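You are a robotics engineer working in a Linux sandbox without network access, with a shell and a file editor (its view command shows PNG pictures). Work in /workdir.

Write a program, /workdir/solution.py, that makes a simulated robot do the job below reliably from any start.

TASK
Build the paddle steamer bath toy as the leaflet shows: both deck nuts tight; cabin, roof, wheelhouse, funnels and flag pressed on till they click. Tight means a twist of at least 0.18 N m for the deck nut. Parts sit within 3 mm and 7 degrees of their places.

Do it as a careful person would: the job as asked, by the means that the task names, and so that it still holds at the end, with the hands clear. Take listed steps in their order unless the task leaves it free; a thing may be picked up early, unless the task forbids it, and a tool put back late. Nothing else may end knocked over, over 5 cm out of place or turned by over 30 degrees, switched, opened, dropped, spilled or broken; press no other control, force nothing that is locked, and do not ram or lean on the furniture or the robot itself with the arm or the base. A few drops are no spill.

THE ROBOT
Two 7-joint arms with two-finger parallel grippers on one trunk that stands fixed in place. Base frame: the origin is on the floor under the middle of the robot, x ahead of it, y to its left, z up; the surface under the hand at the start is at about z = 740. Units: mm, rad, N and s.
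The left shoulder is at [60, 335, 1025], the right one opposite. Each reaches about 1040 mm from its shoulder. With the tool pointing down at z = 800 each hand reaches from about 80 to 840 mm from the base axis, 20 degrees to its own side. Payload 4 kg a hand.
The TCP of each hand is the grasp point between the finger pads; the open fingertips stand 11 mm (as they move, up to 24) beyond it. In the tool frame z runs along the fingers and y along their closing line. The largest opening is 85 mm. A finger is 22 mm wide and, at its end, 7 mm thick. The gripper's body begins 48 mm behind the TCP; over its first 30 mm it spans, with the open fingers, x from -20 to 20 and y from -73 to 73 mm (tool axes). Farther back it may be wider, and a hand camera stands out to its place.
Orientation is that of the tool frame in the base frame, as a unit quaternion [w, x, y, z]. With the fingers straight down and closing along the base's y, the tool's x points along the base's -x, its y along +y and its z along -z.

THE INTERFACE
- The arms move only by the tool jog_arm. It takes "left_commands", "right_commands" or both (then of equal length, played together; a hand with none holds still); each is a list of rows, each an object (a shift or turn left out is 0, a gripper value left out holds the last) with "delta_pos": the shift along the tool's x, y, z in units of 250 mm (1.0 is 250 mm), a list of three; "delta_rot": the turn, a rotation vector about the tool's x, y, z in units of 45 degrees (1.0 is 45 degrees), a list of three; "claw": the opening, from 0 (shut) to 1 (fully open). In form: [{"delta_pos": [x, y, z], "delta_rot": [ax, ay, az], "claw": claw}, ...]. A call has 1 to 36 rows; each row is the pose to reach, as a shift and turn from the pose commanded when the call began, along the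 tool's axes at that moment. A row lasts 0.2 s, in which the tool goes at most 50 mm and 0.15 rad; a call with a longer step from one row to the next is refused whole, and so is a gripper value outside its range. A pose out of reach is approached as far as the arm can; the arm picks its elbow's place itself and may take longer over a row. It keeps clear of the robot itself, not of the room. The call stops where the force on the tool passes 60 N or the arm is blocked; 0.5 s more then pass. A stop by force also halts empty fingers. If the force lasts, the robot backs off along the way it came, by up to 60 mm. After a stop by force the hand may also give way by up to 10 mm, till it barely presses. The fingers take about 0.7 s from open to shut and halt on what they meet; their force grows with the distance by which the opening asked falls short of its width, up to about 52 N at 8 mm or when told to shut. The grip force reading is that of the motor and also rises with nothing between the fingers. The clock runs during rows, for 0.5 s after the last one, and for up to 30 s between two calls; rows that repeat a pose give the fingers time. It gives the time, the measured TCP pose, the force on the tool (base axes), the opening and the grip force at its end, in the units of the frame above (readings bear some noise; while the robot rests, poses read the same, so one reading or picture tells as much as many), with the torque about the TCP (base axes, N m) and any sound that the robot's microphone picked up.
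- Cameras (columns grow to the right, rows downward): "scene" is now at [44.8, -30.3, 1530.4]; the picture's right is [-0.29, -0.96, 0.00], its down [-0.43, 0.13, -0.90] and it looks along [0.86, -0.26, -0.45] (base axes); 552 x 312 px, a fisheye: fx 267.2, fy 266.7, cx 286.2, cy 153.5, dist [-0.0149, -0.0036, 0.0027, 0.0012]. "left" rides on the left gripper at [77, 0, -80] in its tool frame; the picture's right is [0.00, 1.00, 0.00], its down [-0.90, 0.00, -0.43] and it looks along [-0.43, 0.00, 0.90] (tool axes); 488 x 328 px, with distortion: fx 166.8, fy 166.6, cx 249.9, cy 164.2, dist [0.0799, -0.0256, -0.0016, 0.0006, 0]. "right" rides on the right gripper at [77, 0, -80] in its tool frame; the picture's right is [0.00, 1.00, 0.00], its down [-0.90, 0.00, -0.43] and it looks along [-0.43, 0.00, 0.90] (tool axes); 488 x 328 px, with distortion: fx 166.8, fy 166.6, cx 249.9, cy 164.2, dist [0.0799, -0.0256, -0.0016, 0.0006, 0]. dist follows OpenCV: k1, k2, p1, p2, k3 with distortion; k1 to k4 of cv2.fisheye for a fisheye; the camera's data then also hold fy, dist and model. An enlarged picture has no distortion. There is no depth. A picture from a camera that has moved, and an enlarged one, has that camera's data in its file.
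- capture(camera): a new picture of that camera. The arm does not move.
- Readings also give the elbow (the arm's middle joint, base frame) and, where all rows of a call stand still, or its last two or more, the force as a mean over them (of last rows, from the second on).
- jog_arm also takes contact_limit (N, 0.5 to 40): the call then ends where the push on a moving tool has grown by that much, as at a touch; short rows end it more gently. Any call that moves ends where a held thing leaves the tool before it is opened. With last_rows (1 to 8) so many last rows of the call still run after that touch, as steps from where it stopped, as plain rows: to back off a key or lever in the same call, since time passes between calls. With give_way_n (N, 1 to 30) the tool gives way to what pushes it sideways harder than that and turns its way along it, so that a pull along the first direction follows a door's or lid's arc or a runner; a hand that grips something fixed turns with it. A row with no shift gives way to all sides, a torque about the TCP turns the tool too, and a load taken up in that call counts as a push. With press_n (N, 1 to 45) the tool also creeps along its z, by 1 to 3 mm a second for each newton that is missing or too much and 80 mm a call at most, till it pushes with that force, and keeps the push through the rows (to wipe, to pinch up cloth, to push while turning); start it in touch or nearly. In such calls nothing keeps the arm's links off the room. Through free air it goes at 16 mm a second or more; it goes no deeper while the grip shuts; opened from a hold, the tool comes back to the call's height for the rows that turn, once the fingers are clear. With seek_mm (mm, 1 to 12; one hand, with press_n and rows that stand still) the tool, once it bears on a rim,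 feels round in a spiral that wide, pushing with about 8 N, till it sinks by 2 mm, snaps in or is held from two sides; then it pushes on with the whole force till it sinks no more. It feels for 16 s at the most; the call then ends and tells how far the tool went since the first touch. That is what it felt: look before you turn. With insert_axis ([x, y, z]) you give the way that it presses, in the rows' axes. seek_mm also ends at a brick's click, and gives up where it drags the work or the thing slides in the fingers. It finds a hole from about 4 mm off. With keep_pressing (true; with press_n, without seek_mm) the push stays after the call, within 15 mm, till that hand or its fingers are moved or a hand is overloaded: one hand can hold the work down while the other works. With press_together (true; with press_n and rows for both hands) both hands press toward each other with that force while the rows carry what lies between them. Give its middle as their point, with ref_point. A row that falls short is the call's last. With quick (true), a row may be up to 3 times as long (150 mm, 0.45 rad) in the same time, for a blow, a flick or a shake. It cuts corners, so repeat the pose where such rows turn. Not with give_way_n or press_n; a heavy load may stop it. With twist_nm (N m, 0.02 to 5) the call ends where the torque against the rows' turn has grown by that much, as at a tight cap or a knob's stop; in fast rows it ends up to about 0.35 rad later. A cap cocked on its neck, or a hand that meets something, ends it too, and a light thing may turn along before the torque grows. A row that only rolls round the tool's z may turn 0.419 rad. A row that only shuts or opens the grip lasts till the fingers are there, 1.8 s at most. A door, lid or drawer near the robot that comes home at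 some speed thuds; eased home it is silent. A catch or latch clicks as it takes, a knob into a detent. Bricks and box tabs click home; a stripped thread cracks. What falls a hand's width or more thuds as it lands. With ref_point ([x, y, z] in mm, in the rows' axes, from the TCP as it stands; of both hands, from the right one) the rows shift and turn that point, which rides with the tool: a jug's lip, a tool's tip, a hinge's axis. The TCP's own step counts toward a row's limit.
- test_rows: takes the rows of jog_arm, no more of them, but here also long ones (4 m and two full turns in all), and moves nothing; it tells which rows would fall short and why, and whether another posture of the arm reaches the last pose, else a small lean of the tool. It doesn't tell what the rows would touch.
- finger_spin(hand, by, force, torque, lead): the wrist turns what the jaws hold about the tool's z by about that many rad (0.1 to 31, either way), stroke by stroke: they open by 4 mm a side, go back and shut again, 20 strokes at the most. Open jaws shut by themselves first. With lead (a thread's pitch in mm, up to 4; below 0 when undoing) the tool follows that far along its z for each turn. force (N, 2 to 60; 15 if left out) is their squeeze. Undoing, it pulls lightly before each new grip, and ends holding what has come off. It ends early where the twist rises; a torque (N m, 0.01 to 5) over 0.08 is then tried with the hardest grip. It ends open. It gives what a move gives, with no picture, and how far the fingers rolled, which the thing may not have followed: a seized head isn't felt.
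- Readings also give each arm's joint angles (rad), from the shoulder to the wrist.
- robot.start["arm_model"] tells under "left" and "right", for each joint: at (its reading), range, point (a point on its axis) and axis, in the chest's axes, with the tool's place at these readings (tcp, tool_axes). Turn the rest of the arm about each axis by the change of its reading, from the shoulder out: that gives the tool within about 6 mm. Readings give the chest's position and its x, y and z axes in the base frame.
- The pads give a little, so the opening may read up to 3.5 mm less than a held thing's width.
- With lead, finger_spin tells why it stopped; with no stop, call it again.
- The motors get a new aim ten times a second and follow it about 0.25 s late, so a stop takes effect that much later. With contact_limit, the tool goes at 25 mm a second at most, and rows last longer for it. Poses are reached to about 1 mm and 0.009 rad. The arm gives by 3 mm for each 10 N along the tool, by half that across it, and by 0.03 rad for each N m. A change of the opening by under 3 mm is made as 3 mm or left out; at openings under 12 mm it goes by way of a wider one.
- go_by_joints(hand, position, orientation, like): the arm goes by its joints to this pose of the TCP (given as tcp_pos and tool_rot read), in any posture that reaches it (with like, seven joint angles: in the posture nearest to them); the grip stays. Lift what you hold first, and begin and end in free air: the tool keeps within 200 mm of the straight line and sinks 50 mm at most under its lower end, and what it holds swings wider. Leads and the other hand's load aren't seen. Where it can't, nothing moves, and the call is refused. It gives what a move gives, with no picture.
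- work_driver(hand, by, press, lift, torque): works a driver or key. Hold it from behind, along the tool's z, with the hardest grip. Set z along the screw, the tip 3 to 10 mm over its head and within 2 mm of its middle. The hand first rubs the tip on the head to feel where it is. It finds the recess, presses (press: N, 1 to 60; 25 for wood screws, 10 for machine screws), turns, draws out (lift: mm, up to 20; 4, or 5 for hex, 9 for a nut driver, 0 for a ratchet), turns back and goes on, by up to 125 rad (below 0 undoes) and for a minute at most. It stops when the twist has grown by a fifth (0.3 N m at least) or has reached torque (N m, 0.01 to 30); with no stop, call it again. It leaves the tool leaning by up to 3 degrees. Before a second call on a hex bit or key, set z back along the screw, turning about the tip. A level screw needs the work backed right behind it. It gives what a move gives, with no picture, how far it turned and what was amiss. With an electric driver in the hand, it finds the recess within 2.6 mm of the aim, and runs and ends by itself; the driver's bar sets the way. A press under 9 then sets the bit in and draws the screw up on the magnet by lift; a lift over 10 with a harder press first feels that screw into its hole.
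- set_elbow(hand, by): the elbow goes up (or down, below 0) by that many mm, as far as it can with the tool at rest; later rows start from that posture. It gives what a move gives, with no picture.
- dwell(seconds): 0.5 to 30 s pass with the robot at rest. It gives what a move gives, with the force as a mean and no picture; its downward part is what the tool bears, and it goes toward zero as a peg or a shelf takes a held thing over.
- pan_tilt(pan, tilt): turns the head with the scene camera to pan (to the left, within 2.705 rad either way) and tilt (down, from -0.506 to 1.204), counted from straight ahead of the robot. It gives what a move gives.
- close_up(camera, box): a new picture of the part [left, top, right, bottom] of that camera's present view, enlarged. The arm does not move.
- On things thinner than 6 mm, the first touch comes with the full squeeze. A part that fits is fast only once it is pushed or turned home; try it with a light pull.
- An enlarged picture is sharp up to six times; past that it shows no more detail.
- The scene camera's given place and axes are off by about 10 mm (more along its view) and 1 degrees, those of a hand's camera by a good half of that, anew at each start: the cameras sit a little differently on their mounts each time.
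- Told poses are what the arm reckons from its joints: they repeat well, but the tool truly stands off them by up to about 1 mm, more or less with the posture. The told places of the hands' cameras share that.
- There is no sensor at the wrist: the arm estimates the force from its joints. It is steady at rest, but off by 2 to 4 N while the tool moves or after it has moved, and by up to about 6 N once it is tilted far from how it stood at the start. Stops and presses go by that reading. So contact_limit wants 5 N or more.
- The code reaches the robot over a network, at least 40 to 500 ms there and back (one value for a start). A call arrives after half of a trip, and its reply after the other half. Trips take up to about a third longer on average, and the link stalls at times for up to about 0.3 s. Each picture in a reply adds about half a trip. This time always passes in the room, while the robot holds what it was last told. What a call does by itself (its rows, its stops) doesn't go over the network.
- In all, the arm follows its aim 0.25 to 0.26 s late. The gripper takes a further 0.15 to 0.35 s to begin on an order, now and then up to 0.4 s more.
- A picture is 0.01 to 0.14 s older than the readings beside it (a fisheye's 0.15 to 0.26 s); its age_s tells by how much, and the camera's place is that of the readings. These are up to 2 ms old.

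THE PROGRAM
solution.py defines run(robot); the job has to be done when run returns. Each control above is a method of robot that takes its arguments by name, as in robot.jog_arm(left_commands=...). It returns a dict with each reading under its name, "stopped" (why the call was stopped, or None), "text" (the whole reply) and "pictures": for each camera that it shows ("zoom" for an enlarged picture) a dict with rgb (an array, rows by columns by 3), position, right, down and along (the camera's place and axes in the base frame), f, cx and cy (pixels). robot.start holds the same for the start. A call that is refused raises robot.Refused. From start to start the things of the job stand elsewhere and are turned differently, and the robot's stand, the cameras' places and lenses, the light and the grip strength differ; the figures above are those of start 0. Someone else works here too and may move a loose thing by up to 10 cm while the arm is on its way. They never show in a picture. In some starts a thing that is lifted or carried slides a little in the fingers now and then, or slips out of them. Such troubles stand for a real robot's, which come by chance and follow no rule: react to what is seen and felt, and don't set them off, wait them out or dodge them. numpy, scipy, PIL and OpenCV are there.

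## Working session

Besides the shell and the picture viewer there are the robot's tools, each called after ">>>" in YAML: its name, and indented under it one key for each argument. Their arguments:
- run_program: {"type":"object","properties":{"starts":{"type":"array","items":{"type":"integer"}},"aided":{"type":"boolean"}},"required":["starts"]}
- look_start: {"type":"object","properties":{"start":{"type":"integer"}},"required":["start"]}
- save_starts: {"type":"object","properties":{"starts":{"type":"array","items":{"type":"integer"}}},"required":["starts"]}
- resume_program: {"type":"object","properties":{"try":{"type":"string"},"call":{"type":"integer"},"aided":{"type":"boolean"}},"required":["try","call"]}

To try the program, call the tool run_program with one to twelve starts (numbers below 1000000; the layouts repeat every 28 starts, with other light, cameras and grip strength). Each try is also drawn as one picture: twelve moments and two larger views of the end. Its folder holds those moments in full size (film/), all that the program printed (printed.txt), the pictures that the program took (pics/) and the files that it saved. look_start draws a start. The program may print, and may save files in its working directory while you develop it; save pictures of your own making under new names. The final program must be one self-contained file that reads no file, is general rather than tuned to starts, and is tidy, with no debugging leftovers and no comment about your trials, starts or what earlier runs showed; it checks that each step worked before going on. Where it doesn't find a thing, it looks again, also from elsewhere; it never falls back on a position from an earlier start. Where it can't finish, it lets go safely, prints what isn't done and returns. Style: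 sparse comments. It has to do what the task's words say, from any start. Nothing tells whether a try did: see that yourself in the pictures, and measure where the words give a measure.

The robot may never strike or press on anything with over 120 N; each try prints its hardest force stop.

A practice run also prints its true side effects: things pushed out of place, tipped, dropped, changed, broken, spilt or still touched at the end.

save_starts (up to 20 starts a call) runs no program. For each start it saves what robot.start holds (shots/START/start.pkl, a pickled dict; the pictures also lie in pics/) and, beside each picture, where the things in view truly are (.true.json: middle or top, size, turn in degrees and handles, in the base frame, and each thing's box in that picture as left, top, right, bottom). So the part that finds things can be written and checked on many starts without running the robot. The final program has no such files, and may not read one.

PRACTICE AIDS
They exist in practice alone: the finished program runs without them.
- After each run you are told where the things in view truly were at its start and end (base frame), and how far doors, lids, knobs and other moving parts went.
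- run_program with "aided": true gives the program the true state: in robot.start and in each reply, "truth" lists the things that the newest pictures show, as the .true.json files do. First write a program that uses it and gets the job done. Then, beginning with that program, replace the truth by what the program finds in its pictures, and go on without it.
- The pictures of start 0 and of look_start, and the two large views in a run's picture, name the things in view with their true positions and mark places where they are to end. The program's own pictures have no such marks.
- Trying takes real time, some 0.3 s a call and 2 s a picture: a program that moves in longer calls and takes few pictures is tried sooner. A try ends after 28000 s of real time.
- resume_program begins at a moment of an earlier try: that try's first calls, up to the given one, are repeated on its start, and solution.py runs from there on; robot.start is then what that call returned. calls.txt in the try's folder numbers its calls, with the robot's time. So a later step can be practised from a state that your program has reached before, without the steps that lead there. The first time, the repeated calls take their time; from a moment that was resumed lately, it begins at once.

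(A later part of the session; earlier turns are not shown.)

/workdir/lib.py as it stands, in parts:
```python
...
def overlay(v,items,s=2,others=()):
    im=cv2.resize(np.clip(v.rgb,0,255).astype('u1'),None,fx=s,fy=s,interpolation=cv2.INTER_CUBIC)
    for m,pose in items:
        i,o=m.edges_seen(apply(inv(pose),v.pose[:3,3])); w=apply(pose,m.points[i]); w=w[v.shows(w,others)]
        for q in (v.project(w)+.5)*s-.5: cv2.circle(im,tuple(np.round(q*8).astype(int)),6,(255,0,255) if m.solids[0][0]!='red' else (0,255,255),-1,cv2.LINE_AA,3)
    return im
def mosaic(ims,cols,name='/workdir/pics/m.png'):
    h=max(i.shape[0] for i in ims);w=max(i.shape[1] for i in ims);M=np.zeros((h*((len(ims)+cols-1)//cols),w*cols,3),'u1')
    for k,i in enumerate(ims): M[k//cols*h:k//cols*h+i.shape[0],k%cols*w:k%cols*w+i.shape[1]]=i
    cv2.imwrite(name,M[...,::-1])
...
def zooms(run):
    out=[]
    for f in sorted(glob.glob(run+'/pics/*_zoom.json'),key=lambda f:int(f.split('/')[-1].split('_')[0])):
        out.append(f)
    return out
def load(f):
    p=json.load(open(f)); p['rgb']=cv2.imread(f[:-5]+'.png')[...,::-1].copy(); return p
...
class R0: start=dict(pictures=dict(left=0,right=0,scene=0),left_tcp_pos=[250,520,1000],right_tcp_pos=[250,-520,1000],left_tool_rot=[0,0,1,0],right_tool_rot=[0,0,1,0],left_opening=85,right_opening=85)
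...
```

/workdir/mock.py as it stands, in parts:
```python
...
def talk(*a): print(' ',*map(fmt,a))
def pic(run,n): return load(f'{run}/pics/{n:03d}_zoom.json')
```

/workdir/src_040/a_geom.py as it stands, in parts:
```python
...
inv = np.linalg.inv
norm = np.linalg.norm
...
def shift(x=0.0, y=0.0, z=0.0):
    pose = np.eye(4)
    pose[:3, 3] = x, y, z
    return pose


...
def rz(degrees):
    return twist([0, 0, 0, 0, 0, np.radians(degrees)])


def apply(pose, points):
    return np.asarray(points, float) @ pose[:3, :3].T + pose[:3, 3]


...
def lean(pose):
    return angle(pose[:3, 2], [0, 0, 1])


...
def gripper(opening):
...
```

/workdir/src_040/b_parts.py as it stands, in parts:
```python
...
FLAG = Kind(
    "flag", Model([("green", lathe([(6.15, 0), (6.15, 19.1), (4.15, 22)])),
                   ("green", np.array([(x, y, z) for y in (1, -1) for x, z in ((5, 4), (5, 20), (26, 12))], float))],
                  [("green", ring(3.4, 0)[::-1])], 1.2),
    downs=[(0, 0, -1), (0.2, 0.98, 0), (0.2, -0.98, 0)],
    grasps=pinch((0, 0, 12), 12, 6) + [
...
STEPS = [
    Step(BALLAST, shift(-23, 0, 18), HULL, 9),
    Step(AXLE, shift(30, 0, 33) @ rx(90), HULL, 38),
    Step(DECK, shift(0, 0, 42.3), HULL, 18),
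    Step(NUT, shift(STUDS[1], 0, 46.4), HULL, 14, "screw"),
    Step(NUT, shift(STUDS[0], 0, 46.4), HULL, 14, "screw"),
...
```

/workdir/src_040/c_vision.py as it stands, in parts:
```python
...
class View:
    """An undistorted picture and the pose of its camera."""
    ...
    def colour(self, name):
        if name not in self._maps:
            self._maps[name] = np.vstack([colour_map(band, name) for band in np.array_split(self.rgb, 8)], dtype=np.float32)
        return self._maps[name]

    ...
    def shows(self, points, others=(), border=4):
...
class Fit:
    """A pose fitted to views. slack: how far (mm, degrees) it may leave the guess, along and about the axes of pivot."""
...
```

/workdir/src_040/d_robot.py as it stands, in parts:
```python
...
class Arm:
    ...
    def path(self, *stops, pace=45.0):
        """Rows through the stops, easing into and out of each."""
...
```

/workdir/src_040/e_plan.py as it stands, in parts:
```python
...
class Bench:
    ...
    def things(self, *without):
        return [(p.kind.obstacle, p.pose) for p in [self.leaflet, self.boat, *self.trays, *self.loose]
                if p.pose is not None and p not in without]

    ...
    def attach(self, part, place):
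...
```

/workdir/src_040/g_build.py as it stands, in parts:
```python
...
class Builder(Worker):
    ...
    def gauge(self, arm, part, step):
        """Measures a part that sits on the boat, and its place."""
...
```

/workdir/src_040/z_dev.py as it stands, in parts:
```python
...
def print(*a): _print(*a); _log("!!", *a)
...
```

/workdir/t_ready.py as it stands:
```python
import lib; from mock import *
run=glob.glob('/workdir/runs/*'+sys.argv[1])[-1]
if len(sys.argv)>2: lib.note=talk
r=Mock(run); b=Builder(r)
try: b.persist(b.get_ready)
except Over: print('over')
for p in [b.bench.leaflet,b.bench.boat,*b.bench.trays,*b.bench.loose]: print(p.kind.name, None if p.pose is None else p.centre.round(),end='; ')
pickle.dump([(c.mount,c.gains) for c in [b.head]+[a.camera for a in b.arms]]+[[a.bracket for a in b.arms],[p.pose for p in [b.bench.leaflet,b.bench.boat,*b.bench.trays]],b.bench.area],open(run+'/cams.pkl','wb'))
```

View /workdir/pics/m.png

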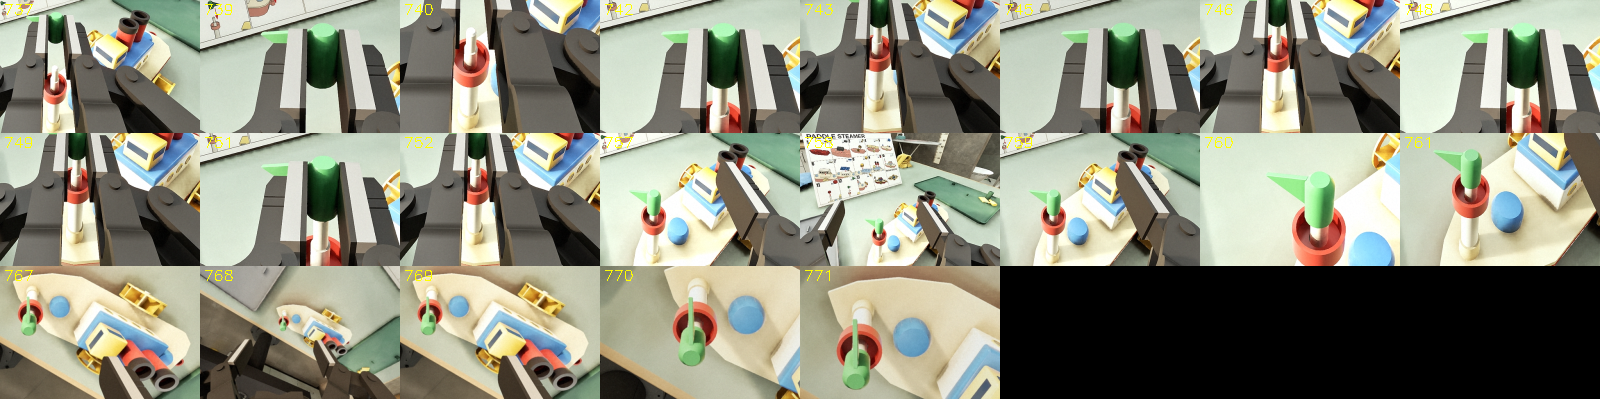

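```bash
cd /workdir && cat >> mock.py <<'E'
class FakeArm:
    """Hands out stored pictures, in the given order."""
    def __init__(s,run,side,numbers,opening=85):
        c=pickle.load(open(run+'/cams.pkl','rb')); s.mount,s.gains=c[1+side]; s.bracket=c[3][side]; s.run,s.numbers,s.opening,s.part,s.seen=run,list(numbers),opening,None,[]
    def look(s,*a):
        v=View(pic(s.run,s.numbers.pop(0)),s.mount,s.gains); v.tool=v.told@inv(s.bracket); v.blockers=[(gripper(s.opening),v.tool)]; s.seen.append(v); return v
def staged(run,done,hull,yaw):
    b=Builder(R0); be=b.bench; c=pickle.load(open(run+'/cams.pkl','rb')); be.area=c[5]
    for p,pose in zip([be.leaflet,be.boat,*be.trays],c[4]): p.pose=pose
    for st in STEPS[:done]: be.attach(next(p for p in be.loose if p.kind is st.kind),st.place)
    be.boat.pose=shift(*hull,740)@rz(yaw)@shift(-8); return b
E
cat > t_424.py <<'E'
import lib; from mock import *
lib.note=talk
run='/workdir/runs/043_start424'
b=staged(run,12,(635,-13),-81); be=b.bench; st=STEPS[12]; part=next(p for p in be.loose if p.kind is FLAG)
part.seat=be.boat.pose@st.place; part.pose=shift(z=1)@part.seat@rz(118); talk('true',be.boat.pose,part.pose)
ims=[]
for side,ns in ((0,[757,758,759,760,761]),(1,[767,768,769,770,771])):
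    for s in (0,1): print(s, norm(np.array(pic(run,ns[0])['position'])-[60,330-660*s,1025]).round(),end=' ')
    a=FakeArm(run,int(sys.argv[1][side]),ns)
    v=a.look(); f=Fit(be.boat.kind.model,be.boat.pose,[v],(4,4,.5,.2,.2,2),5,be.things(be.boat)); talk('first',f.score,f.pose)
    ims.append(overlay(v,[(be.boat.kind.model,f.pose)],1))
    a.numbers=ns[2:] if f.score>.55 else ns[:]
    try: b.gauge(a,part,st)
    except Setback as e: print(e)
    v=a.seen[-2]; ims.append(overlay(v,[(FLAG.model,part.pose)] if part.pose is not None else [],1)); ims.append(np.dstack([v.colour('green')*255]*3).astype('u1'))
    talk(part.pose)
mosaic(ims,3)
E
python3 t_424.py 01 2>&1 | cut -c1-170; cat o425.txt | cut -c1-150
```

```text
  true <633.7 -5.1 740.0 h -81 0 0> <616.4 104.5 870.3 h 37 0 0>
0 502.0 1 673.0   first 0.14 <631.3 -7.9 740.0 h -82 0 18>
  sight 0.42 0.51 [-3.6  -2.87 -0.3   0.09 -0.12 -3.3  -0.58] <627.8 -10.7 739.7 h -82 0 -141>
  spot boat 0.52 0.51 <629.1 -11.1 739.4 h -82 1 -171>
  sight 0.50 0.48 [ 3.82  5.44 -0.68  0.1  -0.1   0.03 -0.25] <628.4 -11.6 738.8 h -82 0 -135>
  boat 0.42 0.28 [-0.26 -0.09 -0.   -0.01  0.   -0.03 -0.09]
  host 0.50 0.21 [-0.2   0.14 -0.   -1.14 -1.43  0.    0.09]
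  RESULT flag 0.52 1.00 <1.2 -1.1 -1.3 h 118 3 -43>
  <612.0 98.7 867.1 h 36 1 -137>
0 648.0 1 785.0   first 0.15 <631.9 -10.1 738.8 h -83 0 -134>
  sight 0.46 0.92 [ 3.42  6.69 -0.24 -0.13  0.13  2.14 -0.14] <631.1 0.8 739.7 h -81 0 53>
  spot boat 0.51 0.90 <630.8 1.4 739.4 h -81 1 17>
  sight 0.47 0.87 [-0.26 -0.32 -0.06 -0.12  0.09  0.09 -0.21] <631.0 1.1 739.9 h -81 0 54>
  boat 0.44 0.36 [ 0.18  0.08 -0.02 -0.02 -0.    0.21 -0.69]
  host 0.49 0.08 [-0.17 -0.05 -0.    0.02 -0.38  0.    0.07]
  RESULT flag 0.48 1.00 <-0.3 -0.0 -3.3 h 118 1 -32>
  <613.0 111.9 865.7 h 37 0 -170>
leaflet [914. 123. 782.]; hull [682. 125. 770.]; green tray [ 684. -212.  745.]; grey tray [706. 439. 744.]; deck [695. 489. 754.]; paddle wheel axle 
```

View /workdir/pics/m.png

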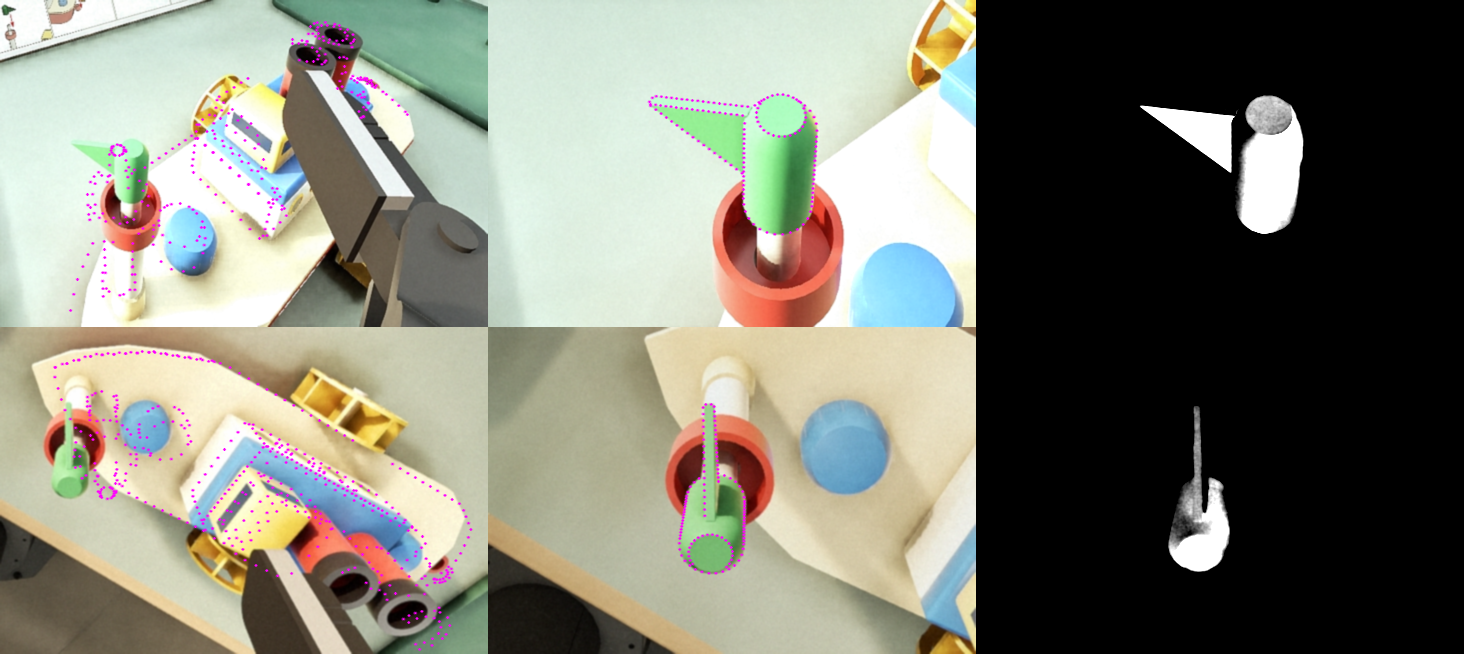

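```bash
cd /workdir && python3 -c "
from mock import *
c=pickle.load(open('runs/043_start424/cams.pkl','rb'))
for m,g in c[:3]: talk(m,g)"; python3 t_424.py 10 2>&1 | cut -c1-170
```

```text
  <0.6 0.4 -12.9 h 1 0 -166> [0.94 0.99 1.09]
  <4.3 -0.1 3.4 h -0 0 174> [0.97 1.   1.03]
  <-4.5 -4.5 8.2 h -1 1 105> [1. 1. 1.]
  true <633.7 -5.1 740.0 h -81 0 0> <616.4 104.5 870.3 h 37 0 0>
0 502.0 1 673.0   first 0.45 <635.1 -5.9 739.5 h -82 0 -142>
  sight 0.45 0.61 [ 1.25 -0.87 -0.46  0.01 -0.02 -0.63 -0.48] <635.1 -5.9 739.5 h -82 0 -142>
  spot boat 0.50 0.60 <634.2 -6.5 739.5 h -81 1 -27>
  sight 0.50 0.61 [-0.07  0.89 -0.42  0.01 -0.03 -0.2  -0.48] <635.1 -6.1 739.6 h -82 0 -171>
  boat 0.47 0.39 [-0.38 -0.06  0.01 -0.05 -0.01 -0.09 -0.93]
  host 0.80 0.17 [ 0.07 -0.05  0.   -0.16  0.02 -0.   -0.02]
  RESULT flag 0.54 1.00 <0.0 0.2 -0.2 h 118 0 -86>
  <618.9 103.8 868.7 h 36 0 99>
0 648.0 1 785.0   first 0.39 <635.7 -7.8 740.0 h -81 0 -169>
  sight 0.44 0.86 [ 1.   -1.54  0.45  0.07 -0.08  0.72  0.28] <635.7 -7.6 740.5 h -81 0 -140>
  spot boat 0.48 0.87 <636.6 -6.1 741.8 h -81 1 -164>
  sight 0.42 0.87 [-0.39 -1.31  0.49  0.04 -0.09  0.33  0.25] <635.7 -7.6 740.5 h -81 0 -157>
  boat 0.43 0.38 [-0.16  0.28  0.08  0.01 -0.01 -0.01 -0.11]
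  host 0.28 0.13 [ 0.2   0.09 -0.   -1.15  2.66  0.   -0.11]
  RESULT flag 0.10 0.81 <0.6 0.3 -4.1 h 116 2 -151>
the flag is not on the boat
  None
```

```bash
cd /workdir && python3 t_ready.py 043_start424 v 2>&1 | grep "mount\|Trying\|hull" | head -10 | cut -c1-140; cat > t_424b.py <<'E'
import lib; from mock import *
run='/workdir/runs/043_start424'
b=staged(run,12,(635,-13),-81); be=b.bench; st=STEPS[12]; part=next(p for p in be.loose if p.kind is FLAG)
a=FakeArm(run,0,[769,770,771]); vs=[a.look() for _ in range(3)]; M=be.boat.kind.model
fl=shift(z=1)@be.boat.pose@st.place@rz(118)
f=Fit(M,be.boat.pose,vs[:1],(4,4,.5,.2,.2,2),5,[(FLAG.model,fl)]); talk(f.score,f.pose)
g=Fit(M,f.pose,vs,(6,6,8,3,3,2),6,[(FLAG.model,fl)]); talk(g.score,g.pose,lean(g.pose))
mosaic([overlay(v,[(M,p),(FLAG.model,p@inv(be.boat.pose)@fl)],1) for p in (f.pose,g.pose) for v in vs],3)
E
python3 t_424b.py
```

```text
  spot hull 0.77 1.00 <677.7 -17.1 739.4 h 38 1 31>
  spot hull 0.90 1.00 <673.5 -17.4 745.4 h 38 0 80>
  spot hull 0.87 0.76 <682.5 -16.9 748.0 h 38 1 169>
  spot hull 0.83 0.99 <681.1 -7.5 749.7 h 38 1 -97>
  mount right [ 78.09   0.33 -79.49] <-4.5 -4.5 8.2 h -1 1 105> <678.9 -11.0 740.1 h 39 0 0> rms 0.17 [1. 1. 1.]
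  spot hull 0.75 0.97 <677.0 -8.2 741.7 h 39 1 140>
  spot hull 0.88 1.00 <679.7 -8.8 742.8 h 39 0 47>
  spot hull 0.86 1.00 <679.6 -13.1 743.5 h 39 0 -30>
  mount left [ 76.69  -0.67 -79.98] <4.3 -0.1 3.4 h -0 0 174> <678.4 -11.1 740.0 h 39 0 0> rms 0.30 [0.97 1.   1.03]
leaflet [908.  13. 782.]; hull [685.  -6. 770.]; green tray [ 685. -360.  746.]; grey tray [697. 295. 744.]; deck [696. 350. 754.]; paddle w
  0.42 <635.7 -7.5 740.5 h -81 0 -159>
  0.41 <636.3 -7.0 743.3 h -81 1 89> 1.06
```

View /workdir/pics/m.png

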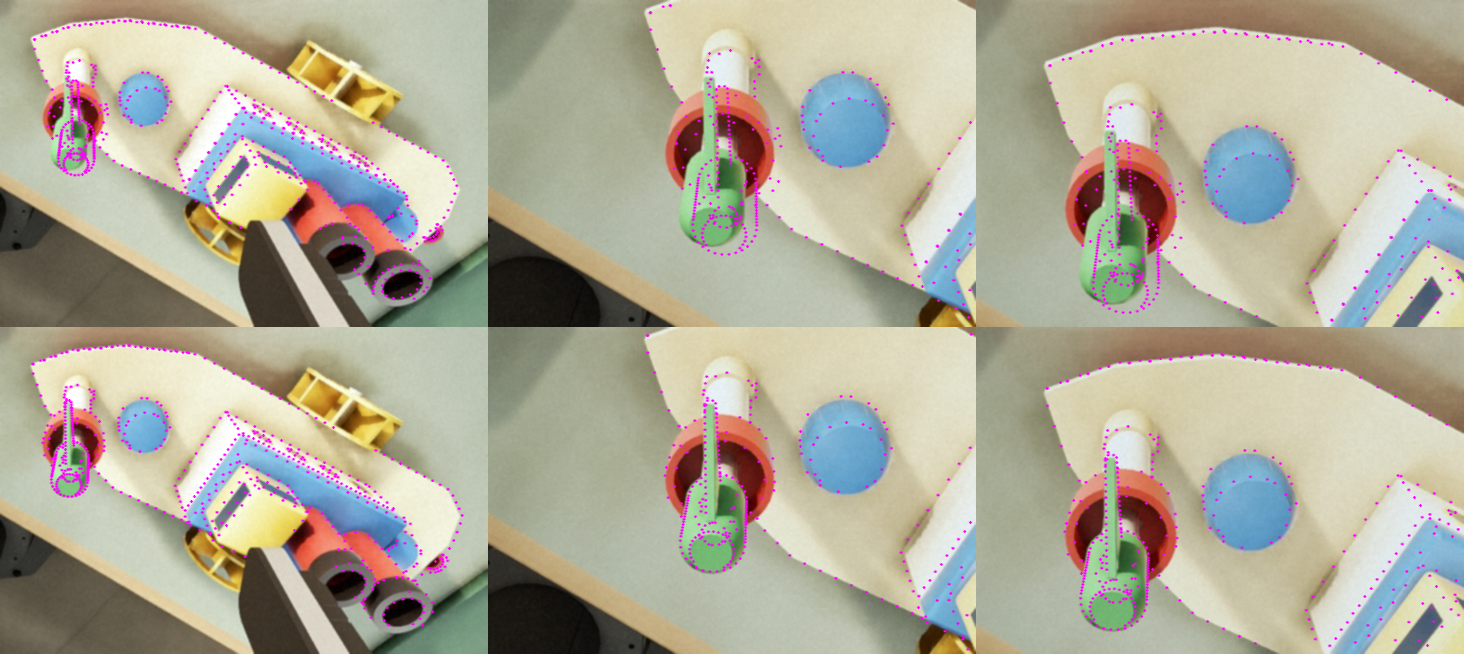

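```bash
cd /workdir
for s in 400 402 405 407 409; do python3 t_ready.py 04?_start$s > o$s.txt 2>&1; done & 
for s in 411 413 414 417 421; do python3 t_ready.py 04?_start$s > o$s.txt 2>&1; done; wait; ls runs/04*/cams.pkl | wc -l
cat > t_shape.py <<'E'
from mock import *
END={400:(646,22,-90.4),402:(605,-3,-106.3),405:(630,-76,-76.5),407:(610,89,-122.6),409:(568,-57,-91.2),411:(583,16,-91),413:(609,-9,-122.4),414:(667,115,-121),417:(604,30,-116),421:(599,89,-91.7)}
views=[]
for s,(x,y,yaw) in END.items():
    run=glob.glob(f'/workdir/runs/04?_start{s}')[0]; b=staged(run,12,(x,y),yaw); be=b.bench; M=be.boat.kind.model
    ns=[int(os.path.basename(f).split('_')[0]) for f in zooms(run)][-75:]; k=0
    for n in ns:
        if pic(run,n)['position'][2]>1400: continue
        c=[]
        for side in (0,1):
            v=FakeArm(run,side,[n]).look()
            if v.shows(apply(be.boat.pose,M.points)).mean()<.3: break
            c.append((Fit(M,be.boat.pose,[v],(2,2,.5,.2,.2,1),4),v))
        if not c: continue
        f,v=max(c,key=lambda c:c[0].score)
        if f.score>.45:
            v.pose=inv(f.pose)@v.pose; v.blockers=[(m,inv(f.pose)@p) for m,p in v.blockers]; v._maps={}
            views.append((dict(rgb=np.clip(v.rgb,0,255).astype('u1'),pose=v.pose,f=v.f,middle=v.middle,tool=v.blockers[0][1],score=f.score,start=s))); k+=1
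    print(s,k,end='; ',flush=True)
pickle.dump(views,open('/workdir/boatviews.pkl','wb'))
E
python3 t_shape.py
```

```text
14
400 22; 402 21; 405 17; 407 25; 409 20; 411 20; 413 25; 414 20; 417 20; 421 21; 
```

```bash
cd /workdir; ls; wc -l src/*.py
```

```text
an1.py
boatviews.pkl
build.py
cal1.pkl
cal1.py
cal2.py
cal3.pkl
cal3.py
cal4.py
chk.py
dr.py
ed.py
exp
final_040.py
lg.sh
lib.py
mc_a.txt
mc_b.txt
mock.py
mos.py
o400.txt
o402.txt
o405.txt
o407.txt
o409.txt
o411.txt
o413.txt
o414.txt
o417.txt
o421.txt
o422.txt
o424.txt
o425.txt
o427.txt
one.sh
pf.py
pics
rect.py
rs.py
runs
shape.json
shapes.py
sheet.py
shots
showlog.py
sm.sh
solution.py
src
src_025
src_029
src_030
src_037
src_039
src_040
st.py
start0
t1.py
t2.py
t3.py
t4.py
t5.py
t6.py
t7.py
t_424.py
t_424b.py
t_area.py
t_cal.py
t_col.py
t_crop.py
t_d2.py
t_dbg.py
t_fallen.py
t_hold.py
t_map.py
t_map2.py
t_mc.py
t_mem.py
t_plan.py
t_ready.py
t_refit.py
t_shape.py
t_survey.py
t_z.py
tab.py
tp.sh
ts.sh
vf.py
zs.py
   226 src/a_geom.py
   233 src/b_parts.py
   341 src/c_vision.py
   239 src/d_robot.py
   221 src/e_plan.py
   428 src/f_work.py
   290 src/g_build.py
    88 src/z_dev.py
  2066 total
```

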